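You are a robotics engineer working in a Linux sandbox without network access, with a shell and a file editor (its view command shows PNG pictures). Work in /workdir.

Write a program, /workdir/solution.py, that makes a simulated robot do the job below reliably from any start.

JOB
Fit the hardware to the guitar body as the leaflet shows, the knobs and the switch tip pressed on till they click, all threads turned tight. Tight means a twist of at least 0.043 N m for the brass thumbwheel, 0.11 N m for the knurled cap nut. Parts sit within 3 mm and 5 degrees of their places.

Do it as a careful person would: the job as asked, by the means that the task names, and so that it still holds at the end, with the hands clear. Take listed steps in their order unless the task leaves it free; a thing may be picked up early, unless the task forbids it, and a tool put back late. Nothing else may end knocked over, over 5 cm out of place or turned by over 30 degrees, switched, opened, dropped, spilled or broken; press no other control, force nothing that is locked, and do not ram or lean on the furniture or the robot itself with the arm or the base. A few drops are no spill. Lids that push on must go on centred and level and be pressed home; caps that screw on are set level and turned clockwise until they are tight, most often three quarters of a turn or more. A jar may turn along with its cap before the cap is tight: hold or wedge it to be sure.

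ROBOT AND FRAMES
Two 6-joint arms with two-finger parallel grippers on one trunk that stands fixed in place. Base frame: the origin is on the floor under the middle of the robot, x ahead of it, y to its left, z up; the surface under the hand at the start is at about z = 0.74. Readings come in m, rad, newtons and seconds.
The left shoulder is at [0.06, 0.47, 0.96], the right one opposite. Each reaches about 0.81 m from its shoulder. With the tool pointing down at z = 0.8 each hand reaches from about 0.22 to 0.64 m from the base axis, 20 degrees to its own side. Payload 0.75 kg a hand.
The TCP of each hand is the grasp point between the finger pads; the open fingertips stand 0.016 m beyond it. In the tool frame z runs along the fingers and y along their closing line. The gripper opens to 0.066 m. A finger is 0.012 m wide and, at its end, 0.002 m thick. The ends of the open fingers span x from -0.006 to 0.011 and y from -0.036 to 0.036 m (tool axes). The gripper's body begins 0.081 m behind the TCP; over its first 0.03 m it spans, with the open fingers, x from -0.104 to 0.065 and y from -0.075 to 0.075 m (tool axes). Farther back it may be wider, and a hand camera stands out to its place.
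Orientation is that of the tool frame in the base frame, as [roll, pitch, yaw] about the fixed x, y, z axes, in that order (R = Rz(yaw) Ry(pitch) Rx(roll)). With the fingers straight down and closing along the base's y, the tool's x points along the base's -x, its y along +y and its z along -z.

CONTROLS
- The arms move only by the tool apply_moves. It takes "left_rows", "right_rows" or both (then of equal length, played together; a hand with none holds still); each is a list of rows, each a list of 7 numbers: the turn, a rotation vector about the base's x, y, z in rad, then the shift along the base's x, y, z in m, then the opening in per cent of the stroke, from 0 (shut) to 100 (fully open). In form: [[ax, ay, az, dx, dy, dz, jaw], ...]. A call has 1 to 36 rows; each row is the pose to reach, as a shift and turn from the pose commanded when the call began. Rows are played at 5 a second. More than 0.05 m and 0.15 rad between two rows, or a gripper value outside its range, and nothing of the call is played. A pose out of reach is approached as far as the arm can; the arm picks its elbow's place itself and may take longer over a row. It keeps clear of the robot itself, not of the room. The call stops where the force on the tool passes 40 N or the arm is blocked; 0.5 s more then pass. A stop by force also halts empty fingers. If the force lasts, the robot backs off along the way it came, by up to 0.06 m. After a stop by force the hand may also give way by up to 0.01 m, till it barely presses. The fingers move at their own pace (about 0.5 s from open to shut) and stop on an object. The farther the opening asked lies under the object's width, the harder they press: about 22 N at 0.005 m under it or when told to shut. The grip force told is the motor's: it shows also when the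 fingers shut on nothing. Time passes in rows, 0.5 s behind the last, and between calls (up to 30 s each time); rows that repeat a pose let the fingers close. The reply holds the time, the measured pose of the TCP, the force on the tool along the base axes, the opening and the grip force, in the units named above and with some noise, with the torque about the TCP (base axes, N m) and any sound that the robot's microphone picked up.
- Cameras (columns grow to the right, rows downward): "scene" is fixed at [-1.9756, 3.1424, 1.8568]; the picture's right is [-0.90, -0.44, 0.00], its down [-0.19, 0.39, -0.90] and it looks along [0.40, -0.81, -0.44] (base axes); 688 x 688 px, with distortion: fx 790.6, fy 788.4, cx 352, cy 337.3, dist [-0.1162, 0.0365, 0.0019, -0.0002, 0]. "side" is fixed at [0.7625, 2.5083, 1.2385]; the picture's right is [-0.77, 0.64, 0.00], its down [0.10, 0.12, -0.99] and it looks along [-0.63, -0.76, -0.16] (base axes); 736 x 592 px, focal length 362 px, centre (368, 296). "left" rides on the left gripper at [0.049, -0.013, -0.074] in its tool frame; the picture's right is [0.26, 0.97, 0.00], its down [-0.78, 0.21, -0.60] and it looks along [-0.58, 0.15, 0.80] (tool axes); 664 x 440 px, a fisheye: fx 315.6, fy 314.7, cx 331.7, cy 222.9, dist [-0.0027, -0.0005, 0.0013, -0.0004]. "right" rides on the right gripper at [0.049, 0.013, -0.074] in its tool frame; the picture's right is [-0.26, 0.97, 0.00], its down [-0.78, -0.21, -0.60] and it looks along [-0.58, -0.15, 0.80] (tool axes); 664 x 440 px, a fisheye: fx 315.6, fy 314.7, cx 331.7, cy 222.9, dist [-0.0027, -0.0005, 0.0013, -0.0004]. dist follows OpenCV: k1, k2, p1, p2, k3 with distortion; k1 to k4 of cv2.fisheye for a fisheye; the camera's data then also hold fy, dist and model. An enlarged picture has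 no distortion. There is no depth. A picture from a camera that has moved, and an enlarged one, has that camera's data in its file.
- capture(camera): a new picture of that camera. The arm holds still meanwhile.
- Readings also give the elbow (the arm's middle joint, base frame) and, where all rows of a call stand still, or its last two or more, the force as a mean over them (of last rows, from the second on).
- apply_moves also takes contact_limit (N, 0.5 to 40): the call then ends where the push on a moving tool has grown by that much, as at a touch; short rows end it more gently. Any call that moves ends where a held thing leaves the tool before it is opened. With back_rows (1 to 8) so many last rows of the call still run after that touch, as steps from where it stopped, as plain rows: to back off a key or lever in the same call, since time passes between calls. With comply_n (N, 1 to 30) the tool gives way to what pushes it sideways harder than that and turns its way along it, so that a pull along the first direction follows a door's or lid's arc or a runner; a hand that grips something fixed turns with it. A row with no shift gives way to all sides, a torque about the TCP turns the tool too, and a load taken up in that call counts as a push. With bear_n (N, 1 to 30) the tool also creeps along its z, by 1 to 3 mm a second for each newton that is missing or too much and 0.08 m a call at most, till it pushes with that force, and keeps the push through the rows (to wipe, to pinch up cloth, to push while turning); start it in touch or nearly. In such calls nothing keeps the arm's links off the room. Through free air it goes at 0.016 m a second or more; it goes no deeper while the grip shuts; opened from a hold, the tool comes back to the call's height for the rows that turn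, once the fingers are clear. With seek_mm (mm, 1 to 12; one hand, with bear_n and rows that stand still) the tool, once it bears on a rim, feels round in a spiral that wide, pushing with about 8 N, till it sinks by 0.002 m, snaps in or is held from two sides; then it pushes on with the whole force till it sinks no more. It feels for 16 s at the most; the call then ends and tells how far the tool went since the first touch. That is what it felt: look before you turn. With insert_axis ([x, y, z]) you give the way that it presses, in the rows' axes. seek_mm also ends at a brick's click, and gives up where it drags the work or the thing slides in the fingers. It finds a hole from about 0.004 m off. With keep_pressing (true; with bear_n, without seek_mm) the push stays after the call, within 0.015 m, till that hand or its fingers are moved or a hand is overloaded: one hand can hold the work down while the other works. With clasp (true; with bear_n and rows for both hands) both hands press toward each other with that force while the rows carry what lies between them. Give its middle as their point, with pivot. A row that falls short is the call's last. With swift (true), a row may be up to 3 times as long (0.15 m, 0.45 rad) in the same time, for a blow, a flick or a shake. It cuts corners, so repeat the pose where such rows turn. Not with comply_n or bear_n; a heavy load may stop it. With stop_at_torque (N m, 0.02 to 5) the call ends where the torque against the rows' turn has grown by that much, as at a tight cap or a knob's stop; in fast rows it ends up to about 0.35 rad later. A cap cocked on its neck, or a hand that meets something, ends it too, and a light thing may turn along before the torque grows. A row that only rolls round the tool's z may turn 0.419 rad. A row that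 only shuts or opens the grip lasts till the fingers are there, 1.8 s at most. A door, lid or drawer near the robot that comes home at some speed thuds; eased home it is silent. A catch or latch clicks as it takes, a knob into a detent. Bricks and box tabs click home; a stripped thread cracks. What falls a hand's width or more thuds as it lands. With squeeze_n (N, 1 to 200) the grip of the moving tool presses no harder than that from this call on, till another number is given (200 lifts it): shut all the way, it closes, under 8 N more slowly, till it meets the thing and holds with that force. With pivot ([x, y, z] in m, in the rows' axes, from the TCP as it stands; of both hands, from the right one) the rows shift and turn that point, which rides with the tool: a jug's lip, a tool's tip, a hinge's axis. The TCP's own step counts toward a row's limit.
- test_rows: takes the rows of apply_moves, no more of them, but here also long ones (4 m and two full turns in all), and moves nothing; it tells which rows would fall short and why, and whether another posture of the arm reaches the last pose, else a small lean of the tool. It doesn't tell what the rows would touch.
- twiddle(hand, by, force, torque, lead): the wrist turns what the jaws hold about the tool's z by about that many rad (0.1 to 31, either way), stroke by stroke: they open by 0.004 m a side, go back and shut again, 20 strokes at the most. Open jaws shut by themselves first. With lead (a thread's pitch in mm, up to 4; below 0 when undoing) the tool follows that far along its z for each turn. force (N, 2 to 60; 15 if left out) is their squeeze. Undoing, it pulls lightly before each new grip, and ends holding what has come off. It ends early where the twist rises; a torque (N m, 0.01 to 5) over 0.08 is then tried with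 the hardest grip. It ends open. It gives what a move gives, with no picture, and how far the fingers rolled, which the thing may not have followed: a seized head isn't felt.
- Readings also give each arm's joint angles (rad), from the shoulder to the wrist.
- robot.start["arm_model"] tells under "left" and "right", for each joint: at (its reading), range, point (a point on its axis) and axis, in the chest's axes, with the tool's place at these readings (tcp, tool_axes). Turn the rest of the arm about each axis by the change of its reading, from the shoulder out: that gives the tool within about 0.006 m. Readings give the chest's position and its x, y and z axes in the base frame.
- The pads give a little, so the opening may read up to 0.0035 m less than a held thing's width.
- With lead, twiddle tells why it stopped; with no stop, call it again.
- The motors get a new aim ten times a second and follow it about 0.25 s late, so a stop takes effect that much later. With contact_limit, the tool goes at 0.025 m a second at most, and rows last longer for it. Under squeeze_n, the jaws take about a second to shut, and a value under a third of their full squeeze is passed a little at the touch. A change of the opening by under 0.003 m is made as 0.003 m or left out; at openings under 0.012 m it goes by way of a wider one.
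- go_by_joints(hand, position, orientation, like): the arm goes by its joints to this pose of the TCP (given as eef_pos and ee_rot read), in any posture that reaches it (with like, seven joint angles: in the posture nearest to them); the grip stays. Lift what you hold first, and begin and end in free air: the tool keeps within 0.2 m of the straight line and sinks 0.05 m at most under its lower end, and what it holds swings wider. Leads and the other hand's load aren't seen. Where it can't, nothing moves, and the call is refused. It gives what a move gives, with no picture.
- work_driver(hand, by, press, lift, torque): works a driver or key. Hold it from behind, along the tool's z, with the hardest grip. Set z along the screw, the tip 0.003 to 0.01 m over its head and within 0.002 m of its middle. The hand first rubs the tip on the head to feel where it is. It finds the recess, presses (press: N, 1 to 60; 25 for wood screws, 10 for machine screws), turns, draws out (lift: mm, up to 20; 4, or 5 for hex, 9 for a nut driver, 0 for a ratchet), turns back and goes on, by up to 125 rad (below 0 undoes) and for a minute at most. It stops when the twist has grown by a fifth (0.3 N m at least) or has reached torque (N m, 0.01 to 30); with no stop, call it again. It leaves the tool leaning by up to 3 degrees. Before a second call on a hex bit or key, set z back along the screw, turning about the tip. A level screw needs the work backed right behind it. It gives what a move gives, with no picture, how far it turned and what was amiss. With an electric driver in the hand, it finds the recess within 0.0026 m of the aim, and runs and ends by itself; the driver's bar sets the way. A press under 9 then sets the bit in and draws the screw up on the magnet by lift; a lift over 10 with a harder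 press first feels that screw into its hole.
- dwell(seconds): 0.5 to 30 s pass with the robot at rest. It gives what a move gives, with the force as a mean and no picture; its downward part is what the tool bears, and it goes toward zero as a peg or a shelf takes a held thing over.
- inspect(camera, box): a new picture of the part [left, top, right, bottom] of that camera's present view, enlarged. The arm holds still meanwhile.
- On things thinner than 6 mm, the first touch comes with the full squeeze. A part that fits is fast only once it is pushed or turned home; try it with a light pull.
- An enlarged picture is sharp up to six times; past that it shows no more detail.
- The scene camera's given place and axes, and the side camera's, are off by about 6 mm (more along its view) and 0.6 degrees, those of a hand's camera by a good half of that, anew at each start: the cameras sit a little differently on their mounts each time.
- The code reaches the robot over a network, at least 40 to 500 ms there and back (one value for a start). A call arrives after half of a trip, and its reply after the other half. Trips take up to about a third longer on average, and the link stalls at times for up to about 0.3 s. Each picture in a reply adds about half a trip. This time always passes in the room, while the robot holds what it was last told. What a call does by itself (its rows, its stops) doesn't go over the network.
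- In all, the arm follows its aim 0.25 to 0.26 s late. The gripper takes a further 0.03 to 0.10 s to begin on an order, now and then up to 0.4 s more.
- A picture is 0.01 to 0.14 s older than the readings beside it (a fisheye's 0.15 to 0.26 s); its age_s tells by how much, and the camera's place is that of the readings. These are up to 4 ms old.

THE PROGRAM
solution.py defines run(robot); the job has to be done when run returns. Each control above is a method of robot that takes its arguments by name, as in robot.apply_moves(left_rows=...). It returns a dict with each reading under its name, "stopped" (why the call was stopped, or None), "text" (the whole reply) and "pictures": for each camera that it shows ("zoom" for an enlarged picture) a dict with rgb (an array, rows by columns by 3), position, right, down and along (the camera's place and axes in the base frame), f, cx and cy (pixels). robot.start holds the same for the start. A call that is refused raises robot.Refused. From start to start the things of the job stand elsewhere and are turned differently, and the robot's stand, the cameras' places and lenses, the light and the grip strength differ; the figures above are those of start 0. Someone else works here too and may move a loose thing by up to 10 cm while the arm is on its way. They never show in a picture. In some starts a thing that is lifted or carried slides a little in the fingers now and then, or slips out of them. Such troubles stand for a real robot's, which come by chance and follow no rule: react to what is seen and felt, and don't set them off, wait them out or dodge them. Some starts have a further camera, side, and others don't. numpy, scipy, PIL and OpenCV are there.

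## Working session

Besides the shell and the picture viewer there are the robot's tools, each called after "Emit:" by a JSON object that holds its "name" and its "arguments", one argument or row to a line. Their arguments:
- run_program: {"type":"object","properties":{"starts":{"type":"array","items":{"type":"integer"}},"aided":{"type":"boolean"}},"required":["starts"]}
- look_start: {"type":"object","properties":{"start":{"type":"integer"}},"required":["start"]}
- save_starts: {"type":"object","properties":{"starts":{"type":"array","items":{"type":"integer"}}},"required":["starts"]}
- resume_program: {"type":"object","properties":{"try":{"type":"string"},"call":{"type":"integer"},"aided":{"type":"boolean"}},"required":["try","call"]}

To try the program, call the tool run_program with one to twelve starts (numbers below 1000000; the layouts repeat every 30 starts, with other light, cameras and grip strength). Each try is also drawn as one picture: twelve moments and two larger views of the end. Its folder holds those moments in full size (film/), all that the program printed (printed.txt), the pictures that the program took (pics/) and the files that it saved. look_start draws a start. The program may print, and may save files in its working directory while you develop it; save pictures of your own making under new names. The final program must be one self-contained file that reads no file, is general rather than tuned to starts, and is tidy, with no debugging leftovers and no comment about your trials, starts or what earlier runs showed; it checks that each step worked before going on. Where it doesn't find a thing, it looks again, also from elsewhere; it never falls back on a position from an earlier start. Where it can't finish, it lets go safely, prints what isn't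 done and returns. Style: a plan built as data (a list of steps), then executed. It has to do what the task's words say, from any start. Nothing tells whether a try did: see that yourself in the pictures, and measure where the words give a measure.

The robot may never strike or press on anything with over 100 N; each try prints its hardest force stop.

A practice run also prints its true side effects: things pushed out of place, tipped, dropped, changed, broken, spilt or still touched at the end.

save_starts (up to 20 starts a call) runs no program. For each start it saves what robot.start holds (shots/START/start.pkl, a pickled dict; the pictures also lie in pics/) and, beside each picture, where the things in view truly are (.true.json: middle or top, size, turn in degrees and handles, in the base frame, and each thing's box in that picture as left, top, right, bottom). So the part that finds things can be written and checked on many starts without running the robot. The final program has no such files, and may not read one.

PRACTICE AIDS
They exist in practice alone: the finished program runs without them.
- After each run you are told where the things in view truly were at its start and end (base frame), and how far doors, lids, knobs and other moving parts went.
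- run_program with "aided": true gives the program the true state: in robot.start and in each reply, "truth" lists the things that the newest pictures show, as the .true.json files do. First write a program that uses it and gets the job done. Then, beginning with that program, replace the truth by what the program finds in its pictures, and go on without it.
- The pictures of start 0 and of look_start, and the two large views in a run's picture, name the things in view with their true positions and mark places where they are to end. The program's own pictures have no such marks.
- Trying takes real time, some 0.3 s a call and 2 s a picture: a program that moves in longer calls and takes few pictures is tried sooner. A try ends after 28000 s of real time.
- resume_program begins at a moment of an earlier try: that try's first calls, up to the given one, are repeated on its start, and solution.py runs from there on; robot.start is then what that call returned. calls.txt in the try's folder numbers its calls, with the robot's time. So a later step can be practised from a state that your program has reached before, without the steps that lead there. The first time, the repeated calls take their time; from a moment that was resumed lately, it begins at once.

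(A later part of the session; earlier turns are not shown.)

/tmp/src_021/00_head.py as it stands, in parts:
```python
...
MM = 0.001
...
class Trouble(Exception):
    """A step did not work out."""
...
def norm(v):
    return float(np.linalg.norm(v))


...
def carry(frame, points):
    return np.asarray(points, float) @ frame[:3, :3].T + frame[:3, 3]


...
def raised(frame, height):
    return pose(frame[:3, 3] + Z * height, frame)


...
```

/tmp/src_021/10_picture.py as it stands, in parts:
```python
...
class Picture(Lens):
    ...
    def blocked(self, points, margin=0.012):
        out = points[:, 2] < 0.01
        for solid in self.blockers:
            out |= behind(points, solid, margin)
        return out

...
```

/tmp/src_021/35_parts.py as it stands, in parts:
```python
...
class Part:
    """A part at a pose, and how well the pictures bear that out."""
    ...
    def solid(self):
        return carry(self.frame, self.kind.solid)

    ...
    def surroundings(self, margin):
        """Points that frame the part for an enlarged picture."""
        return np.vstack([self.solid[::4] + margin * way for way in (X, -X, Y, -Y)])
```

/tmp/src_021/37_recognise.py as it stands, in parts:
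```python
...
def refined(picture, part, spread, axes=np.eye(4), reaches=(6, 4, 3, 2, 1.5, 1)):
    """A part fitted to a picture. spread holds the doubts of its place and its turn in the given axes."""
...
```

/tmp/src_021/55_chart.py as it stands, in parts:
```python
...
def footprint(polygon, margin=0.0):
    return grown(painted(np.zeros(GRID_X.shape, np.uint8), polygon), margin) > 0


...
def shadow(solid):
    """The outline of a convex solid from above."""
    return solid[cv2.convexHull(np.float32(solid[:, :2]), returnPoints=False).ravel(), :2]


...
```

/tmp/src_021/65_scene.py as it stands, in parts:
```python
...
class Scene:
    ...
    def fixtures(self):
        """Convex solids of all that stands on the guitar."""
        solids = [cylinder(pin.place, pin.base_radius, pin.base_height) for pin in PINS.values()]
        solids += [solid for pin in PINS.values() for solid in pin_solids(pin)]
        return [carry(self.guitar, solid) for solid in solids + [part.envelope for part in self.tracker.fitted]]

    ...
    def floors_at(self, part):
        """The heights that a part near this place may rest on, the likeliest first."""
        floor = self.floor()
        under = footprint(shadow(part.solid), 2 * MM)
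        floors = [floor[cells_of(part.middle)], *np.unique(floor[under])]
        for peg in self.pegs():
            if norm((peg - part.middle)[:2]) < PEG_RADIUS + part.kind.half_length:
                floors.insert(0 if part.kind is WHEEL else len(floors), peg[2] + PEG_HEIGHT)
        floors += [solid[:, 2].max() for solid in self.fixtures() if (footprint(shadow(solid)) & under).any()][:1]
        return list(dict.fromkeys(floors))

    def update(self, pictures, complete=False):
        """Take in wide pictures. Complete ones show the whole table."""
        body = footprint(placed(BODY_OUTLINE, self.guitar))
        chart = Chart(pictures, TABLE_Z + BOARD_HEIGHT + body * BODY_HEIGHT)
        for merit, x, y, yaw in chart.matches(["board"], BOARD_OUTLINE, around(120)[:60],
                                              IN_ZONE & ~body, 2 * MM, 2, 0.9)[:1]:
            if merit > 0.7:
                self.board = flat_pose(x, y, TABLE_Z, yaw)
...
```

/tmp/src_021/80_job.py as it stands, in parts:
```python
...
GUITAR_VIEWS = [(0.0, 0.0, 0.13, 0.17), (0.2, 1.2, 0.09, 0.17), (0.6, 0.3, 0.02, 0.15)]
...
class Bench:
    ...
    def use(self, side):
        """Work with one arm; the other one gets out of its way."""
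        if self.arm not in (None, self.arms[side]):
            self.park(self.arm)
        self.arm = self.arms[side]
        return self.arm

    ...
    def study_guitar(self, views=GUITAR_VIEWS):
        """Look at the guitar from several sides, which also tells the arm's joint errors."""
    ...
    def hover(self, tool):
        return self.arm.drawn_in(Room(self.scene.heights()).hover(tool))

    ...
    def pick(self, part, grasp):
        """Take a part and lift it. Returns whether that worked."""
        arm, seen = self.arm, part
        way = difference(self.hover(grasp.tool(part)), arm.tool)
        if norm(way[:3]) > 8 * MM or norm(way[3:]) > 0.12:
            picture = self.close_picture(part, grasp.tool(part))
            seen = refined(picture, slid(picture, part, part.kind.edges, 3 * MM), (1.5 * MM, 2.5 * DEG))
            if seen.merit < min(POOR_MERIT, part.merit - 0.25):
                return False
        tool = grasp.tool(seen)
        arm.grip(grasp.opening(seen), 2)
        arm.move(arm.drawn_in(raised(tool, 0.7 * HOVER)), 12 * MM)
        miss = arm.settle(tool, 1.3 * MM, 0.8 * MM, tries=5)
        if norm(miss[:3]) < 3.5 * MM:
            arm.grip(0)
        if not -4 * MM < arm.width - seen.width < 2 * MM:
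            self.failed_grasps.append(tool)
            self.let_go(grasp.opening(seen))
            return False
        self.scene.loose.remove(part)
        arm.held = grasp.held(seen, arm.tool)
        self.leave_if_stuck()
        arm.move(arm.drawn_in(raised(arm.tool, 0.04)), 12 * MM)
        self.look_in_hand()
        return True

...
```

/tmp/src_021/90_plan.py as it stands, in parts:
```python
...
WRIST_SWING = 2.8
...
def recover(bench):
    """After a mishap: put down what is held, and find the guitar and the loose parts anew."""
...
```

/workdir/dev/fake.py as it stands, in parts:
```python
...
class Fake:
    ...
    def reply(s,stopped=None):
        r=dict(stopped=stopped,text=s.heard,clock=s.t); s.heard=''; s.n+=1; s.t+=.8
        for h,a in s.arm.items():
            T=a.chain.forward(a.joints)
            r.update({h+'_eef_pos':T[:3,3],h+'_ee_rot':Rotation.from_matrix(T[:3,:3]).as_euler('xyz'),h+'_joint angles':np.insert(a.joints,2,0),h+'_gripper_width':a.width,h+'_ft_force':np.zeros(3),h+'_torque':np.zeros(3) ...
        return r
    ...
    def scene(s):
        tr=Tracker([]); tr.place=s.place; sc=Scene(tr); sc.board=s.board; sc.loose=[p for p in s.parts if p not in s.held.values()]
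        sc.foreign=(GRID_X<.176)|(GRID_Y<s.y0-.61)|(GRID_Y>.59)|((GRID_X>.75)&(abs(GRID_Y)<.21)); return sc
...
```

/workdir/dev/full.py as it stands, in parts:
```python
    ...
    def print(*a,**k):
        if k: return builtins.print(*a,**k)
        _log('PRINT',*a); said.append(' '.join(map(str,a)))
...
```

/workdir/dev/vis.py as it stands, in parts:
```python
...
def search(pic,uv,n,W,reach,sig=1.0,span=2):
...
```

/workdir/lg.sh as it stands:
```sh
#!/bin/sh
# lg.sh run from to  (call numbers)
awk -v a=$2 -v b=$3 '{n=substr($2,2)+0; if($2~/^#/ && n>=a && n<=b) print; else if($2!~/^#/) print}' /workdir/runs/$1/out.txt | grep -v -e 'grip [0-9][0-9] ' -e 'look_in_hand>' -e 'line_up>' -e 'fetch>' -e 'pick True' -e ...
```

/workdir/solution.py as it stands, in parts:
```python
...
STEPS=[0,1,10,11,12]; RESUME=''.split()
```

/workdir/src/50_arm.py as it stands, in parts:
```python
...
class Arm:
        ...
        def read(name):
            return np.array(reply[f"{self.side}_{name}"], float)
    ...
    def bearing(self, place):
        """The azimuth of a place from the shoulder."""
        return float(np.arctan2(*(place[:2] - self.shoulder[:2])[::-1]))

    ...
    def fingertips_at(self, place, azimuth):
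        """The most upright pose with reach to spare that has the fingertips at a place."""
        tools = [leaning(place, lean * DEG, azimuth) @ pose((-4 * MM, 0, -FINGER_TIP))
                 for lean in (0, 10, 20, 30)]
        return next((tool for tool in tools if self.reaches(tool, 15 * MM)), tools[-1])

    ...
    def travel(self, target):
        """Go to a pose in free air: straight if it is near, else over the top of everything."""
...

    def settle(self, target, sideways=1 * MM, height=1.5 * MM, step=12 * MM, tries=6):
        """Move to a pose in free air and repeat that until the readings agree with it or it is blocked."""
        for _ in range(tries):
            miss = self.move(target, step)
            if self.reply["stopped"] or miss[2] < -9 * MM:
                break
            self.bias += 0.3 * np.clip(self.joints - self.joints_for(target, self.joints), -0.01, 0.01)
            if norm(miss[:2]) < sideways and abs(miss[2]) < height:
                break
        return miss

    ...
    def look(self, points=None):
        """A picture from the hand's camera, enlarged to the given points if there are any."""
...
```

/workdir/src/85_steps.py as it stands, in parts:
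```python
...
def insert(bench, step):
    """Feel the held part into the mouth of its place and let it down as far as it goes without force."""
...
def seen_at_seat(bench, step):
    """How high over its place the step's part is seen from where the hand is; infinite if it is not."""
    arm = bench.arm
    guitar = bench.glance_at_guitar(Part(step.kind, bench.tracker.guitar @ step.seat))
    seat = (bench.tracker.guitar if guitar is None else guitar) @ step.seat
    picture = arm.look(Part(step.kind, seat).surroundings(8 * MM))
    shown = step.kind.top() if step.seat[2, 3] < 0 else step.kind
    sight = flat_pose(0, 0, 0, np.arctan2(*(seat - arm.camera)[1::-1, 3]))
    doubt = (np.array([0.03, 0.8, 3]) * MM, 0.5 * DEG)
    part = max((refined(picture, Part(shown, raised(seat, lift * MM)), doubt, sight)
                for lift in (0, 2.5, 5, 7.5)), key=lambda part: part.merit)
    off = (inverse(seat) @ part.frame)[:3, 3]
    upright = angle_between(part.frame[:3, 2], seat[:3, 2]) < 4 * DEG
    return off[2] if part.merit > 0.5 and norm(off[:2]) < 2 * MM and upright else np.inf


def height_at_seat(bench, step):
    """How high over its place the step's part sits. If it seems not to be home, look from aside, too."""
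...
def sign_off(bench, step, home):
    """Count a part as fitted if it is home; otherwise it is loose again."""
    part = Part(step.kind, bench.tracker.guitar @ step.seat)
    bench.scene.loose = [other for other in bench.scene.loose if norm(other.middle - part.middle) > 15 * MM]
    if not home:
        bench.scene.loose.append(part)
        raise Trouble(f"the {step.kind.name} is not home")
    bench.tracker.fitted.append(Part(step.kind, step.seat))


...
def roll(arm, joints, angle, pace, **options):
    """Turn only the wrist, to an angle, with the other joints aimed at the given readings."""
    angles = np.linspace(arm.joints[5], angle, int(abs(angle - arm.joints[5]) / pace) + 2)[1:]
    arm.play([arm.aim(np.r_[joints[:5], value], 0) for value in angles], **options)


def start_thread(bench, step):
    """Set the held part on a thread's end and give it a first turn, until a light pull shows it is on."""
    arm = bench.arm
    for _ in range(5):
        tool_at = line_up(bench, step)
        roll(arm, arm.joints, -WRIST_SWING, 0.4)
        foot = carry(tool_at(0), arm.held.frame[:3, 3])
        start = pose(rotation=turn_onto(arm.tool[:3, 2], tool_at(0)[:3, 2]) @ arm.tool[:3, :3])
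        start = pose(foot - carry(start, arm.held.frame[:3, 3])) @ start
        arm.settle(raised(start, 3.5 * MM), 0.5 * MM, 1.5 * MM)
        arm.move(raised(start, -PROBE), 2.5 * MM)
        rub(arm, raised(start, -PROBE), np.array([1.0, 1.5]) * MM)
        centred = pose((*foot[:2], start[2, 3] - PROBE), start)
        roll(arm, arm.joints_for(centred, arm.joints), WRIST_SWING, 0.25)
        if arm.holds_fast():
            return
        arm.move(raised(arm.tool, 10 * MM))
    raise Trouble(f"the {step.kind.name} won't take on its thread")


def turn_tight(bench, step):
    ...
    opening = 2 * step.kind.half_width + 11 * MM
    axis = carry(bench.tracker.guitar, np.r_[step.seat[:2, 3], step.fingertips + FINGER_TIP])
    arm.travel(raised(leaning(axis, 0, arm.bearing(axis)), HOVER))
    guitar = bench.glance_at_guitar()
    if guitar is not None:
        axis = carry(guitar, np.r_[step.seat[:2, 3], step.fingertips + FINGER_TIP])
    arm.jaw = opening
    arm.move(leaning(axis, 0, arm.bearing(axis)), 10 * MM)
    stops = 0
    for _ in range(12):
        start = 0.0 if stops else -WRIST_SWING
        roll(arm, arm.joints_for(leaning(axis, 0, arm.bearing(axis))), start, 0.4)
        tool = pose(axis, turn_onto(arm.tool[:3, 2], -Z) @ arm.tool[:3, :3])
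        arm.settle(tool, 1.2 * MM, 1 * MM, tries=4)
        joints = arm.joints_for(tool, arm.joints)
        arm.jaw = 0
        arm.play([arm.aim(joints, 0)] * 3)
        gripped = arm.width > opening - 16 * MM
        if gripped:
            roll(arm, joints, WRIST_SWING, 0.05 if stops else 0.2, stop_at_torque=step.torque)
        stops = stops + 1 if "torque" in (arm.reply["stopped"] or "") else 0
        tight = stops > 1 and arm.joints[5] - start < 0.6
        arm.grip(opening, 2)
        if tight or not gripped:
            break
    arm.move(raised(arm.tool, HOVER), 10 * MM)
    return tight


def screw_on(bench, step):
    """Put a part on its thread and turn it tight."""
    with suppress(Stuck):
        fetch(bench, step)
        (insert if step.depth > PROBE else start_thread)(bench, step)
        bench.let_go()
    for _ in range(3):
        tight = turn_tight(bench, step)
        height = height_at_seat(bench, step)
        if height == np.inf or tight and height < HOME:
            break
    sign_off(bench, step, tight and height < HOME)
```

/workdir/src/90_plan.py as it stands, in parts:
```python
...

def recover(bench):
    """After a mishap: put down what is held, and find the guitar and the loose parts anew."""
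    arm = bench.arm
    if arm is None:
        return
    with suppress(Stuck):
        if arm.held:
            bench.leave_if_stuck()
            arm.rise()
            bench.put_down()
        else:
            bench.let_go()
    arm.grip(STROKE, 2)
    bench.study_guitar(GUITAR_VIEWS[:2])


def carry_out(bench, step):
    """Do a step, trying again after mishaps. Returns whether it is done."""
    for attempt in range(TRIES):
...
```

```bash
cd /workdir && st(){ awk -v s="==== STEP $2 " -v e="==== STEP $(($2+1)) " 'index($0,s){f=1} index($0,e){f=0} f' runs/$1/out.txt | grep -v -e 'look_in_hand>' -e 'line_up>' -e 'fetch>' -e 'grip [0-9][0-9] ' -e 'move miss' -e 'roll to -2.80' | sed 's/ T \[[^]]*\]//; s/stopped in row.*torque grew.*/TQ/; s/  */ /g' | cut -c1-${3:-170}; }; declare -f st > st.sh; echo 'st "$@"' >> st.sh; chmod +x st.sh; bash st.sh 021_start22 7; bash st.sh 021_start25 7
```

```text
 696.5 #401 ==== STEP 7 cap nut onto the far stud
 696.5 #401 examine> cap nut [ 662. -308. 746.4] tilt 0 head 0 m0.79 None
 702.7 #405 examine cap nut [ 662.7 -307.1 745. ] tilt 0 head 0 m0.87 | err [-5.3 -5.1 -2. ] ttilt 0 tyaw 117.0
 702.7 #405 restage> 
 702.7 #405 pick> right cap nut lean 15 twist 15 off 0
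 713.6 #412 grip 0 -> F [1.5 1.2 1.3] w 17.0 
 715.4 #414 look_in_hand [ 4.4 0. 18.8] rot [ 0.1 14.2 0. ] m1.00
 715.4 #414 pick True
 715.4 #414 put_down> 
 727.4 #421 examine> cap nut [ 400.3 -471.2 745.4] tilt 1 head 0 m1.00 lean 0 twist 0 off 0
 728.8 #423 examine cap nut [ 398.1 -471.6 744.9] tilt 1 head 0 m0.85 | err [-4.9 -3.6 -2.1] ttilt 0 tyaw 102.0
 728.8 #423 pick> right cap nut lean 0 twist 0 off 0
 738.6 #429 grip 0 -> F [ 0. 0. -1.1] w 17.0 
 740.3 #431 look_in_hand [ 0.8 -0. 17. ] rot [ 0. -0.2 0. ] m0.94
 740.3 #431 pick True
 740.3 #431 start_thread> 
 745.3 #435 look_in_hand [ 0.9 0. 17. ] rot [0.2 0.8 0. ] m0.94
 745.3 #436 glance_at_guitar [ 0. 0.2 -0.3] [ 0. 0.1 -0. ] place [390.5 -7.3] 321.8 true [393.3 -4. ] -38 held in G [ 42. -94.1 48.4] tilt 0.9 yaw 89.9 true [ 41. -93.6 4
 761.5 #445 rub [1. 1.5] off [0.9 0.7 4.3] F [-5.9 -7.2 7.5] w 17.0 
 767.2 #446 roll to 2.80 at 2.79 z 820.7 F [-3.6 -2.5 0. ] w 16.7 
 768.6 #447 holds_fast True
 772.5 #450 turn_tight> 
 777.8 #454 glance_at_guitar [ 0. -0.1 -0.1] [ 0. 0. -0.1] place [390.3 -7.5] 321.7 true [393.3 -4. ] -38
 791.3 #459 roll to 2.80 at 2.79 z 816.9 F [ 0.1 0.4 -0.9] w 16.0 
 805.1 #464 roll to 2.80 at 2.80 z 816.9 F [ 1.1 0.7 -2.6] w 16.7 
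 819.4 #469 roll to 2.80 at 2.80 z 817.0 F [0.9 1.4 0.7] w 16.7 
 833.4 #474 roll to 2.80 at 2.80 z 817.4 F [-1. 0.4 -0.1] w 16.7 
 847.3 #479 roll to 2.80 at 2.81 z 818.4 F [-0.2 1.2 -0.7] w 17.0 
 862.9 #484 roll to 2.80 at 2.80 z 819.9 F [ 5.6 8.3 -2.9] w 8.8 
 872.5 #489 roll to 2.80 at -2.20 z 820.1 F [ 0.8 1.9 -0.1] w 0.0 stopped in row 3 (right hand): the held thing left the tool; the commanded pose is now the measured one 
 882.3 #496 roll to 2.80 at -2.10 z 819.7 F [1.2 0.2 0.6] w 0.0 stopped in row 4 (right hand): the held thing left the tool; the commanded pose is now the measured one 
 891.5 #503 roll to 2.80 at -2.13 z 820.3 F [1.4 1.2 0. ] w 0.0 stopped in row 4 (right hand): the held thing left the tool; the commanded pose is now the measured one 
 902.6 #512 turn_tight False
 903.7 #514 glance_at_guitar [-2. -2.9 -0.4] [-0.1 0.4 -0.6] place [388.9 -9.4] 321.2 true [389. -9.9] -39
 903.7 #515 seen_at_seat 0.6 | true off [-1.8 -0.5] foot 16 tilt 0
 903.7 #515 turn_tight> 
 910.2 #519 glance_at_guitar [-2.3 -2.7 -0.3] [ 0. 0.1 -0.5] place [387.7 -10.7] 320.9 true [389. -9.9] -39
 919.0 #524 roll to 2.80 at -2.36 z 818.7 F [0.7 1.3 0.3] w 16.7 TQ
 922.5 #526 roll to 0.00 at -0.03 z 816.8 F [ 2.9 2.2 -1.6] w 28.6 
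 934.6 #532 roll to 2.80 at 0.66 z 818.3 F [-1. -0.8 2. ] w 16.7 TQ
 937.4 #534 roll to 0.00 at 0.00 z 818.3 F [-1. -0.8 -0.2] w 28.9 
 948.5 #538 roll to 2.80 at 0.75 z 818.7 F [0.9 0.8 0.4] w 17.0 TQ
 951.3 #540 roll to 0.00 at 0.00 z 818.5 F [ 0.5 0. -0.5] w 28.9 
 965.1 #543 roll to 2.80 at 1.39 z 818.4 F [-0.5 0.3 -0.1] w 0.0 stopped in row 29 (right hand): the held thing left the tool; the commanded pose is now the measured one 
 980.8 #548 roll to 2.80 at 1.46 z 818.1 F [-0.9 0.3 1.2] w 0.0 stopped in row 23 (right hand): the held thing left the tool; the commanded pose is now the measured one 
 991.8 #554 roll to 2.80 at -1.78 z 817.9 F [-0.6 -0.8 -0.3] w 16.7 TQ
 995.2 #556 roll to 0.00 at -0.02 z 817.7 F [-0.3 -0.1 0.5] w 28.6 
1000.8 #559 roll to 2.80 at 0.22 z 818.0 F [-1. -1.8 3.6] w 15.6 TQ
1003.6 #561 turn_tight True
1004.7 #563 glance_at_guitar [-0.4 -0.9 -0.1] [-0.1 -0. -0.1] place [387.6 -11. ] 320.8 true [390. -8.9] -39
1004.7 #564 seen_at_seat -0.3 | true off [-1. 0.1] foot 16 tilt 0
1004.7 #564 PRINT done: cap nut onto the far stud
 836.5 #396 ==== STEP 7 cap nut onto the far stud
 836.5 #396 examine> cap nut [ 656. -430. 746.4] tilt 0 head 0 m0.81 lean 0 twist 135 off 0
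 845.7 #400 examine cap nut [ 655.9 -429.7 744.7] tilt 1 head 0 m0.83 | err [-5.1 -7.7 -2.3] ttilt 0 tyaw -73.0
 845.7 #400 pick> right cap nut lean 0 twist 225 off 0
 873.4 #414 pick False
 873.4 #414 examine> cap nut [ 655.9 -429.7 744.7] tilt 1 head 0 m0.83 lean 0 twist 150 off 0
 882.2 #418 examine cap nut [ 656.1 -429.5 744. ] tilt 1 head 0 m0.88 | err [-4.9 -7.5 -3. ] ttilt 0 tyaw -73.0
 882.2 #418 pick> right cap nut lean 0 twist 150 off 0
 899.7 #428 pick False
 899.7 #428 examine> cap nut [ 656.1 -429.5 744. ] tilt 1 head 0 m0.88 lean 0 twist 150 off 0
 901.3 #430 examine cap nut [ 656.5 -430. 744.5] tilt 1 head 0 m0.82 | err [-4.5 -8. -2.5] ttilt 0 tyaw -73.0
 901.3 #430 pick> right cap nut lean 0 twist 210 off 0
 921.7 #439 grip 0 -> F [-0.7 -0.6 0.5] w 16.9 
 923.8 #441 look_in_hand [ 1.9 -0.1 17.5] rot [-0.2 1.1 0. ] m0.89
 923.8 #441 pick True
 923.8 #441 start_thread> 
 931.4 #445 look_in_hand [ 1.6 0. 17.4] rot [0.1 1.3 0. ] m0.86
 931.4 #446 glance_at_guitar [-0.1 0. 0.4] [0.1 0. 0. ] place [387.8 -25.1] 325.2 true [388.4 -23.6] -34 held in G [ 40.2 -92.9 48.9] tilt 1.4 yaw -119.8 true [ 38.9 -92.
 945.5 #451 rub [1. 1.5] off [ 0.2 -0. 3. ] F [-5.2 -6.2 6.8] w 16.9 
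 951.4 #452 roll to 2.80 at 2.79 z 820.5 F [-2.5 -3.4 2.8] w 16.9 
 953.1 #453 holds_fast True
 957.9 #456 turn_tight> 
 964.2 #460 glance_at_guitar [-0.5 -0.4 -0.4] [-0.1 0.1 -0. ] place [386.8 -25.8] 325.0 true [388.1 -24.5] -35
 982.4 #467 roll to 2.80 at 2.79 z 816.8 F [-0.2 0.6 -0.2] w 16.8 
 997.8 #472 roll to 2.80 at 2.79 z 817.2 F [-2.3 -1.4 0.4] w 16.9 
1014.7 #478 roll to 2.80 at 2.80 z 817.4 F [0.1 0.9 0.1] w 17.1 
1030.2 #483 roll to 2.80 at 2.79 z 817.6 F [0.6 0.6 0.2] w 17.1 
1045.8 #488 roll to 2.80 at 2.80 z 817.4 F [0.3 1.1 0.7] w 16.9 
1062.5 #493 roll to 2.80 at 2.74 z 820.8 F [0.5 0.1 0.2] w 0.0 stopped in row 28 (right hand): the held thing left the tool; the commanded pose is now the measured one 
1075.2 #499 roll to 2.80 at -2.07 z 819.1 F [ 1.2 -0.2 0.4] w 0.0 stopped in row 4 (right hand): the held thing left the tool; the commanded pose is now the measured one 
1085.3 #505 roll to 2.80 at -2.29 z 819.8 F [ 1.7 1.7 -0.5] w 0.0 stopped in row 3 (right hand): the held thing left the tool; the commanded pose is now the measured one 
1093.7 #510 roll to 2.80 at -2.31 z 819.5 F [ 0.7 0.7 -0.4] w 0.0 stopped in row 3 (right hand): the held thing left the tool; the commanded pose is now the measured one 
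1104.7 #517 roll to 2.80 at -2.31 z 820.0 F [-0.1 -0.4 -0.3] w 0.0 stopped in row 3 (right hand): the held thing left the tool; the commanded pose is now the measured one
1114.5 #523 roll to 2.80 at -2.19 z 819.4 F [ 0.6 -0.4 -0.1] w 0.0 stopped in row 4 (right hand): the held thing left the tool; the commanded pose is now the measured one
1123.1 #528 roll to 2.80 at -2.19 z 819.4 F [1.2 1. 0.5] w 0.0 stopped in row 4 (right hand): the held thing left the tool; the commanded pose is now the measured one 
1126.6 #530 turn_tight False
1128.0 #532 glance_at_guitar [-2.2 -2.7 -0.2] [-0.1 0.7 -0.5] place [385.4 -27.8] 324.5 true [382.8 -29.3] -36
1128.0 #533 seen_at_seat 3.3 | true off [-0.7 1.3] foot 16 tilt 0
1135.0 #537 glance_at_guitar [-2.8 -1.9 -0.8] [ 0.2 0.6 -0.3] place [384.4 -28.6] 324.3 true [382.8 -29.3] -36
1135.0 #538 seen_at_seat 0.3 | true off [-0.7 1.3] foot 16 tilt 0
1135.0 #538 turn_tight> 
1142.3 #542 glance_at_guitar [-1.4 -1.2 0.2] [ 0. 0.1 -0.4] place [383.7 -29.1] 324.1 true [382.8 -29.3] -36
1155.3 #548 roll to 2.80 at -1.93 z 818.8 F [-0.2 -0.3 1.8] w 16.9 TQ
1159.4 #550 roll to 0.00 at -0.02 z 818.8 F [-0.3 0. 0.2] w 28.8 
1165.3 #553 roll to 2.80 at 0.12 z 818.7 F [-0.2 1. 1.8] w 16.5 TQ
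1168.7 #555 turn_tight True
1170.1 #557 glance_at_guitar [-1.2 -1. 0.1] [-0. 0.1 -0.3] place [383.3 -29.4] 324.0 true [382.8 -29.3] -36
1170.1 #558 seen_at_seat -1.3 | true off [-0.1 0.5] foot 16 tilt 0
1170.1 #558 PRINT done: cap nut onto the far stud
```

```bash
cd /workdir && cat > t55.py <<'E'
import glob,re,sys
for f in sorted(sum((glob.glob(f'runs/{p}_*/out.txt') for p in sys.argv[1:]),[])):
    L=open(f).read().splitlines(); out={}; step=None; on=False
    for l in L:
        m=re.search(r'==== STEP (\d+)',l)
        if m: step=int(m[1])
        if 'turn_tight>' in l: on=True; out.setdefault(step,[]).append('|')
        elif 'turn_tight ' in l: on=False
        m=re.search(r'roll to 2.80 at (\S+) z (\S+) .* T \[.*, (\S+)\] w (\S+) (.*)',l)
        if m and on:
            k='T' if 'torque' in m[5] else 'L' if 'left the' in m[5] else ''
            out[step].append('.' if not k and float(m[4])>14 else '%s%s%s'%(k,m[1],'(%s z%s)'%(m[3],m[2][1:]) if k=='T' else '(w%s z%s)'%(m[4],m[2][1:])))
    for s in out:
        if s in STEPS if (STEPS:=(6,7)) else 0: print(f[5:-8],s,' '.join(out[s]).replace('. ','.'))
E
python3 t55.py 019 020 021 | cut -c1-230
```

```text
019_start0 6 | ......L-1.26(w0.0 z19.8) L-1.27(w0.0 z18.9) T-2.16(-0.16 z19.0) T0.12(-0.11 z18.1)
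019_start0 7 | .....T1.98(-0.03 z18.5) T0.37(-0.1 z17.6)
019_start26 6 | .....T1.70(-0.19 z18.2) T0.17(-0.12 z18.0)
019_start26 7 | .....T2.11(-0.16 z17.2) T0.03(-0.12 z17.5)
019_start29 6 | .....T2.55(-0.22 z17.7) T0.43(-0.15 z17.5)
019_start29 7 | .....T2.17(-0.12 z18.3) T0.44(-0.15 z18.1)
019_start3 6 | .....T1.79(-0.27 z18.3) T0.26(-0.13 z18.5)
019_start3 7 | .....T1.85(-0.08 z17.6) T0.25(-0.09 z18.6)
019_start4 6 | .....T2.45(-0.13 z18.1) T1.01(-0.14 z18.5) T0.10(-0.12 z18.8)
019_start4 7 | .....T2.07(-0.19 z17.5) T0.19(-0.19 z16.9)
019_start5 6 | ......L-1.40(w0.0 z20.1) T-2.40(-0.15 z18.6) T0.82(-0.14 z18.5) T0.72(-0.12 z19.0) T0.80(-0.13 z19.3) T1.40(-0.12 z18.5) | T-1.68(-0.09 z20.2) T0.06(-0.14 z17.9)
019_start5 7 | .....T2.21(-0.12 z17.2) T0.15(-0.15 z18.7)
019_start7 6 | .....T2.31(-0.18 z18.2) T0.06(-0.16 z17.5)
019_start7 7 | .....T1.76(-0.13 z17.6) T0.17(-0.03 z18.4)
019_start8 6 | .....T1.72(-0.14 z18.2) T0.10(-0.13 z18.2)
019_start8 7 | .....T1.91(-0.15 z17.6) T0.83(-0.06 z17.5) T0.02(-0.12 z17.7)
020_start10 6 | .....T2.35(-0.2 z19.0) T0.07(-0.19 z18.7)
020_start10 7 | .....T1.79(-0.12 z18.4) T0.06(-0.15 z18.2)
020_start12 6 | .....T1.74(-0.24 z17.7) T0.20(-0.16 z18.5)
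020_start12 7 | .....T2.20(-0.22 z16.8) T0.05(-0.12 z17.4)
020_start17 6 | .....T2.01(-0.07 z18.3) T0.46(-0.07 z18.4)
020_start17 7 | .....T2.43(-0.26 z18.2) T0.32(-0.11 z16.7)
020_start2 6 | .....T1.81(-0.15 z18.2) T0.36(-0.15 z17.7)
020_start2 7 | .....T2.16(-0.21 z17.5) T0.07(-0.15 z16.8)
020_start20 6 | .....T2.21(-0.29 z18.3) T0.05(-0.2 z18.2)
020_start20 7 | .....T1.94(-0.13 z17.6) T0.34(-0.12 z17.6)
020_start21 6 | .....T2.37(-0.14 z19.1) T0.62(-0.06 z17.6) T0.86(-0.12 z19.9) T0.82(-0.13 z18.9) T0.92(-0.13 z19.2) T0.02(-0.1 z19.3)
020_start21 7 | .....T1.99(-0.18 z18.2) T0.04(-0.1 z19.3)
020_start24 6 | ......T-2.31(-0.14 z18.7) T1.44(-0.09 z17.9) T0.04(-0.14 z18.1)
020_start24 7 | .....T2.14(-0.08 z17.9) T0.57(-0.15 z19.0)
020_start3 6 | .....T1.86(-0.2 z18.0) T0.32(-0.12 z18.5)
020_start3 7 | .....T1.90(-0.06 z17.5) T0.27(-0.1 z17.5)
020_start6 6 | .....T2.13(-0.21 z18.0) T0.05(-0.14 z17.2)
020_start6 7 | .....T1.81(-0.22 z17.3) T0.26(-0.2 z18.9)
020_start7 6 | .....T2.16(-0.24 z17.9) T0.01(-0.19 z17.7)
020_start7 7 | .....T1.85(-0.06 z17.6) T0.10(-0.16 z17.7)
021_start11 6 | ......T-2.30(-0.1 z19.0) T0.05(-0.07 z18.9)
021_start11 7 | .....T2.45(-0.08 z17.0) T0.19(-0.08 z16.9)
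021_start14 6 | .....T1.90(-0.24 z17.7) L1.16(w0.0 z18.1) T-2.69(-0.21 z17.9) T0.00(-0.17 z18.0)
021_start14 7 | .....T2.28(-0.18 z17.7) T0.14(-0.14 z17.4)
021_start15 6 | .....T1.78(-0.11 z17.7) T0.23(-0.04 z17.7)
021_start15 7 | .....T1.79(-0.04 z17.6) T0.14(-0.1 z17.6)
021_start16 6 | .....T2.30(-0.15 z18.1) T0.17(-0.12 z18.3)
021_start16 7 | .....T2.23(-0.1 z18.1) L1.47(w0.0 z18.1) T-2.61(-0.14 z18.2) T0.53(-0.17 z17.6)
021_start18 6 | .....T1.76(-0.2 z17.7) T0.06(-0.19 z17.4)
021_start18 7 | .....T2.57(-0.18 z18.0) T0.04(-0.15 z18.2)
021_start19 6 | .....T1.90(-0.2 z17.4) T0.34(-0.19 z17.4)
021_start19 7 | .....T1.80(-0.21 z17.7) T0.24(-0.19 z18.2)
021_start22 6 | .....L2.74(w0.0 z20.8) | L-0.94(w0.0 z19.1) T-1.97(-0.05 z19.5) T0.60(-0.1 z18.8) T0.57(-0.14 z18.2)
021_start22 7 | .....2.80(w8.8 z19.9) L-2.20(w0.0 z20.1) L-2.10(w0.0 z19.7) L-2.13(w0.0 z20.3) | T-2.36(-0.1 z18.7) T0.66(-0.11 z18.3) T0.75(-0.04 z18.7) L1.39(w0.0 z18.4) L1.46(w0.0 z18.1) T-1.78(-0.12 z17.9) T0.22(-0.11 z18.0)
021_start23 6 | .....T2.10(-0.21 z18.9) T0.03(-0.18 z18.6)
021_start23 7 | .....T1.80(-0.22 z17.5) T0.25(-0.19 z17.6)
021_start25 6 | .....T2.16(-0.13 z18.8) L1.31(w0.0 z18.9) L-1.73(w0.0 z19.9) T-2.50(-0.16 z19.8) T0.59(-0.13 z17.8)
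021_start25 7 | .....L2.74(w0.0 z20.8) L-2.07(w0.0 z19.1) L-2.29(w0.0 z19.8) L-2.31(w0.0 z19.5) L-2.31(w0.0 z20.0) L-2.19(w0.0 z19.4) L-2.19(w0.0 z19.4) | T-1.93(-0.13 z18.8) T0.12(-0.15 z18.7)
021_start27 6 | .....T2.29(-0.16 z18.7) L1.61(w0.0 z18.6) L-1.21(w0.0 z19.7) T-2.36(-0.23 z19.1) T0.07(-0.18 z18.8)
021_start27 7 | .....T2.63(-0.09 z18.4) T0.04(-0.12 z16.4)
021_start28 6 | .....T2.26(-0.14 z19.2) T0.75(-0.12 z19.2) L1.44(w0.0 z19.7) T-2.41(-0.2 z19.6) T0.87(-0.03 z19.1) T0.06(-0.11 z19.2)
021_start28 7 | .....T2.63(-0.03 z17.8) T0.02(-0.04 z17.4)
021_start9 6 | .....T1.88(-0.1 z17.9) T0.27(-0.08 z17.4)
021_start9 7 | .....T2.23(-0.1 z17.4) L1.16(w0.0 z18.0) T-2.45(-0.1 z18.0) T0.71(-0.06 z17.4) L1.09(w0.0 z17.6) T-2.41(-0.07 z17.7) L1.11(w0.0 z17.3) | T-2.39(-0.13 z18.7) T0.17(-0.11 z16.9)
```

```bash
cd /workdir && ./lg.sh 021_start25 400 441 200; grep -c "pick False" runs/02[012]_*/out.txt | grep -v ":0"
```

```text
#400 examine cap nut [ 655.9 -429.7 744.7] tilt 1 head 0 m0.83 | err [-5.1 -7.7 -2.3] ttilt 0 tyaw -73.0
#400 pick> right cap nut lean 0 twist 225 off 0
#406 move miss [ 0.1 -0.5 -1.3] z 776.0 F [-7.5 -1.5 0.9]
#407 move miss [-1.1 -0.5 -0.9] z 756.0 F [-8.1 -1.2 1.2]
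#408 move miss [ 1.3 -0.4 -0.5] z 755.5 F [-9.5 -0.5 0.6]
#409 move miss [-0.6 0. 1.5] z 753.6 F [ 6. 0.6 -1.6]
#410 move miss [0.9 0. 2.2] z 752.8 F [ 9. 0.7 -2.8]
#411 move miss [-1.2 -1.4 -4.3] z 759.4 F [-4.2 -0.5 0. ]
#414 pick False
#414 examine> cap nut [ 655.9 -429.7 744.7] tilt 1 head 0 m0.83 lean 0 twist 150 off 0
#418 examine cap nut [ 656.1 -429.5 744. ] tilt 1 head 0 m0.88 | err [-4.9 -7.5 -3. ] ttilt 0 tyaw -73.0
#418 pick> right cap nut lean 0 twist 150 off 0
#420 move miss [-3.2 -0.2 -2.7] z 776.8 F [3.1 0.7 0.5]
#421 move miss [ 2.2 -0.3 2.6] z 751.9 F [-8.2 0.6 1.2]
#422 move miss [-0.6 0.3 -1.4] z 755.9 F [-8.4 -0.9 0. ]
#423 move miss [ 0.3 0.4 -1.4] z 755.9 F [-4.3 -0.1 -0.9]
#424 move miss [0.1 0.1 1.2] z 753.3 F [ 4. 0.6 -0.6]
#425 move miss [-3.3 -0.2 -9.2] z 763.7 F [-7. -0.4 0.5]
#428 pick False
#428 examine> cap nut [ 656.1 -429.5 744. ] tilt 1 head 0 m0.88 lean 0 twist 150 off 0
#430 examine cap nut [ 656.5 -430. 744.5] tilt 1 head 0 m0.82 | err [-4.5 -8. -2.5] ttilt 0 tyaw -73.0
#430 pick> right cap nut lean 0 twist 210 off 0
#436 move miss [0.5 0.4 1.1] z 772.4 F [ 9.6 0.8 -0.8]
#437 move miss [-0.3 0.7 -1.7] z 755.6 F [-8.3 -0.6 2.2]
#438 move miss [ 1.1 0.4 -0.5] z 754.4 F [-8.8 -1. 0.7]
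#439 grip 0 -> F [-0.7 -0.6 0.5]
#440 move miss [ 0.1 -0. 2.7] z 791.8 F [ 2.4 1.2 -2.6]
#441 look_in_hand [ 1.9 -0.1 17.5] rot [-0.2 1.1 0. ] m0.89
#441 start_thread> 
runs/020_start13/out.txt:3
runs/020_start9/out.txt:3
runs/021_start25/out.txt:2
```

```bash
cd /workdir && grep -n -B12 -A22 "sits badly" runs/021_start11/out.txt | grep -v -e 'look_in_hand>' | sed 's/ T \[[^]]*\]//; s/  */ /g' | cut -c1-200
```

```text
243- 476.2 #293 examine cap nut [ 430.1 -400.4 744.6] tilt 0 head 0 m0.78 | err [ 6.1 1.6 -2.4] ttilt 0 tyaw -72.0
244- 476.2 #293 pick> right cap nut lean 0 twist 15 off 0
245- 480.3 #294 grip 32 -> F [-1.6 -0.3 -0.9] w 32.3 
246- 481.4 #295 move miss [-0.1 0.6 0.8] z 774.0 F [-3.4 -0.2 1.3] w 32.3 
247- 482.7 #296 move miss [0.2 0.5 0.4] z 754.8 F [-1.1 -0.1 2.4] w 32.3 
248- 484.2 #297 grip 0 -> F [ 1.2 -0.3 0.3] w 15.8 
249- 485.9 #298 move miss [-1. 0.2 -1. ] z 795.9 F [-1.2 -0.3 -3.1] w 15.8 
251- 485.9 #299 look_in_hand [ 1.7 -0.1 13.8] rot [-0.1 0.8 0. ] m1.00
252- 485.9 #299 pick True
253- 485.9 #299 start_thread> 
254- 485.9 #299 line_up> 
255: 485.9 #299 PRINT cap nut onto the near stud: the cap nut sits badly in the fingers
256- 485.9 #299 recover> 
257- 487.6 #300 move miss [-0.5 -0.3 0.9] z 889.1 F [ 0.7 1. -2.9] w 15.8 
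258- 487.6 #300 put_down> 
259- 489.6 #301 move miss [ 1. -0. 0.] z 771.1 F [ 1. -0.9 1.4] w 15.8 
260- 491.3 #302 move miss [-0. -0. -0.3] z 755.4 F [-3.1 0.2 2.3] w 15.8 
261- 496.2 #306 study_guitar> 
262- 500.7 #310 glance_at_guitar [-0.2 -0.3 0. ] [-0. 0.1 -0.1] place [392.8 -23.6] 325.6 true [389.4 -26.6] -34
263- 504.3 #313 glance_at_guitar [ 0.5 -0.2 0.5] [ 0. -0.1 0. ] place [393. -23.8] 325.6 true [389.4 -26.6] -34
264- 504.3 #313 fetch> 
265- 504.3 #313 examine> cap nut [ 430. -400. 748.] tilt 0 head 0 m1.00 lean 0 twist 15 off 0
266- 508.5 #316 examine cap nut [ 429.5 -399.9 746.9] tilt 1 head 0 m0.87 | err [ 5.5 1.1 -0.1] ttilt 0 tyaw -77.0
267- 508.5 #316 pick> right cap nut lean 0 twist 15 off 0
268- 512.0 #317 grip 32 -> F [-0.4 -0.1 -0.4] w 32.0 
269- 513.1 #318 move miss [-0. 0.5 0.5] z 776.6 F [-1.4 -0.2 0.7] w 32.0 
270- 514.4 #319 move miss [0.2 0.6 0.6] z 756.9 F [-1.1 0.1 1.8] w 32.0 
271- 515.9 #320 grip 0 -> F [ 0.1 0.4 -0.3] w 16.5 
272- 517.6 #321 move miss [-0.3 -0. -1.5] z 798.3 F [-0.1 0.1 -2.8] w 16.5 
274- 517.6 #322 look_in_hand [ 1. 0. 15.6] rot [-0.1 -0.4 0. ] m0.97
275- 517.6 #322 pick True
276- 517.6 #322 start_thread> 
277- 517.6 #322 line_up> 
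```

```bash
cd /workdir && cat > ed.py <<'E'
def sub(f,a,b,n=1):
    f='/workdir/'+f; s=open(f).read(); assert s.count(a)==n,(f,a,s.count(a)); open(f,'w').write(s.replace(a,b))
E
python3 - <<'E'
from ed import sub
sub('src/50_arm.py','''step=12 * MM, tries=6):
        """Move to a pose in free air and repeat that until the readings agree with it or it is blocked."""
        for _ in range(tries):
''','''step=12 * MM, tries=7):
        """Move to a pose in free air and repeat that until the readings agree with it or it is blocked."""
        for leniency in 1.2 ** np.arange(tries):
''')
sub('src/50_arm.py','''norm(miss[:2]) < sideways and abs(miss[2]) < height:''','''norm(miss[:2]) < leniency * sideways and abs(miss[2]) < leniency * height:''')
sub('src/80_job.py','''arm.settle(tool, 1.3 * MM, 0.8 * MM, tries=5)''','''arm.settle(tool, 1.2 * MM, 0.8 * MM)''')
sub('src/65_scene.py','''        floors += [solid[:, 2].max() for solid in self.fixtures() if (footprint(shadow(solid)) & under).any()][:1]
        return list(dict.fromkeys(floors))
''','''        floors += [solid[:, 2].max() for solid in self.fixtures() if (footprint(shadow(solid)) & under).any()][:1]
        foot = part.solid[:, 2].min()
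        if foot > floors[0] + 3 * MM and min(abs(foot - floors)) > 1.5 * MM:
            floors.insert(0, foot)
        return list(dict.fromkeys(floors))

    def forget(self, place):
        """Strike out the loose parts at a place."""
        self.loose = [part for part in self.loose if norm((part.middle - place)[:2]) > 12 * MM]
''')
sub('src/85_steps.py','''    part = max((refined(picture, Part(shown, raised(seat, lift * MM)), doubt, sight)
                for lift in (0, 2.5, 5, 7.5)), key=lambda part: part.merit)
''','''    lifts = np.arange(0, step.entry - step.seat[2, 3] + 1 * MM, 2.5 * MM)
    part = max((refined(picture, Part(shown, raised(seat, lift)), doubt, sight) for lift in lifts),
               key=lambda part: part.merit)
''')
sub('src/85_steps.py','''    picture = arm.look(Part(step.kind, seat).surroundings(8 * MM))
''','''    picture = arm.look(Part(step.kind, seat).surroundings(10 * MM))
''')
sub('src/85_steps.py','''    """Count a part as fitted if it is home; otherwise it is loose again."""
    part = Part(step.kind, bench.tracker.guitar @ step.seat)
    bench.scene.loose = [other for other in bench.scene.loose if norm(other.middle - part.middle) > 15 * MM]
    if not home:
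        bench.scene.loose.append(part)
        raise Trouble(f"the {step.kind.name} is not home")
    bench.tracker.fitted.append(Part(step.kind, step.seat))
''','''    """Count a part as fitted if it is home."""
    if not home:
        raise Trouble(f"the {step.kind.name} is not home")
    bench.scene.forget(carry(bench.tracker.guitar, step.seat[:3, 3]))
    bench.tracker.fitted.append(Part(step.kind, step.seat))


def look_if_left_on(bench, step):
    """Note a part that a mishap has left on its pin, where wide pictures don't show it."""
    arm = bench.use(step.kind.side)
    seat = bench.tracker.guitar @ step.seat
    top = carry(seat, Z * step.kind.height)
    arm.travel(bench.hover(arm.fingertips_at(top, arm.bearing(top))))
    height = height_at_seat(bench, step)
    bench.scene.forget(top)
    if height < np.inf:
        bench.scene.loose.append(Part(step.kind, raised(seat, height)))
''')
sub('src/85_steps.py','''        gripped = arm.width > opening - 16 * MM
        if gripped:
            roll(arm, joints, WRIST_SWING, 0.05 if stops else 0.2, stop_at_torque=step.torque)
        stops = stops + 1 if "torque" in (arm.reply["stopped"] or "") else 0
        tight = stops > 1 and arm.joints[5] - start < 0.6
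''','''        if arm.width > opening - 16 * MM:
            roll(arm, joints, end, pace, stop_at_torque=step.torque)
        gripped = arm.width > opening - 16 * MM
        resisted = "torque" in (arm.reply["stopped"] or "")
        tight = resisted and start == 0 and arm.joints[5] < 0.6
''')
sub('src/85_steps.py','''    stops = 0
    for _ in range(12):
        start = 0.0 if stops else -WRIST_SWING
''','''    resisted = False
    for _ in range(12):
        start, end, pace = (0.0, 1.0, 0.05) if resisted else (-WRIST_SWING, WRIST_SWING, 0.2)
''')
sub('src/85_steps.py','''    for _ in range(3):
        tight = turn_tight''','''    for _ in range(5):
        tight = turn_tight''')
sub('src/90_plan.py','''def recover(bench):
    """After a mishap: put down what is held, and find the guitar and the loose parts anew."""''','''def recover(bench, step):
    """After a mishap: put down what is held, and look at the guitar anew."""''')
sub('src/90_plan.py','''    bench.study_guitar(GUITAR_VIEWS[:2])

''','''    bench.study_guitar(GUITAR_VIEWS[:2])
    if step.kind:
        look_if_left_on(bench, step)

''')
sub('src/90_plan.py','''                recover(bench)''','''                recover(bench, step)''')
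E
grep -n "tries=" src/*.py; grep -n "CAVITY_DEPTH =\|CAVITY_DEPTH," src/*.py; cat t49.py
```

```text
src/50_arm.py:224:    def settle(self, target, sideways=1 * MM, height=1.5 * MM, step=12 * MM, tries=7):
src/80_job.py:262:        arm.settle(arm.drawn_in(raised(tool, 8 * MM)), 2 * MM, tries=3)
src/85_steps.py:339:        arm.settle(tool, 1.2 * MM, 1 * MM, tries=4)
src/30_guitar.py:13:CAVITY_DEPTH = 14 * MM
exec(open('dev/util.py').read())
import types
from multiprocessing import Pool
np.set_printoptions(precision=1)
R=pickle.load(open('seats.pkl','rb'))
def job(r):
    step=PLAN[r['i']]; p=aspicture(r['d']); p.cloth=r['d']['cloth']; G=r['guitar']
    b=types.SimpleNamespace(arm=types.SimpleNamespace(look=lambda x:p,camera=p.camera),glance_at_guitar=lambda *a:G,tracker=types.SimpleNamespace(guitar=G))
    return seen_at_seat(b,step)*1000
with Pool(2) as P: O=P.map(job,R)
for i in range(2,13): print(i,np.array([o for r,o in zip(R,O) if r['i']==i]))
```

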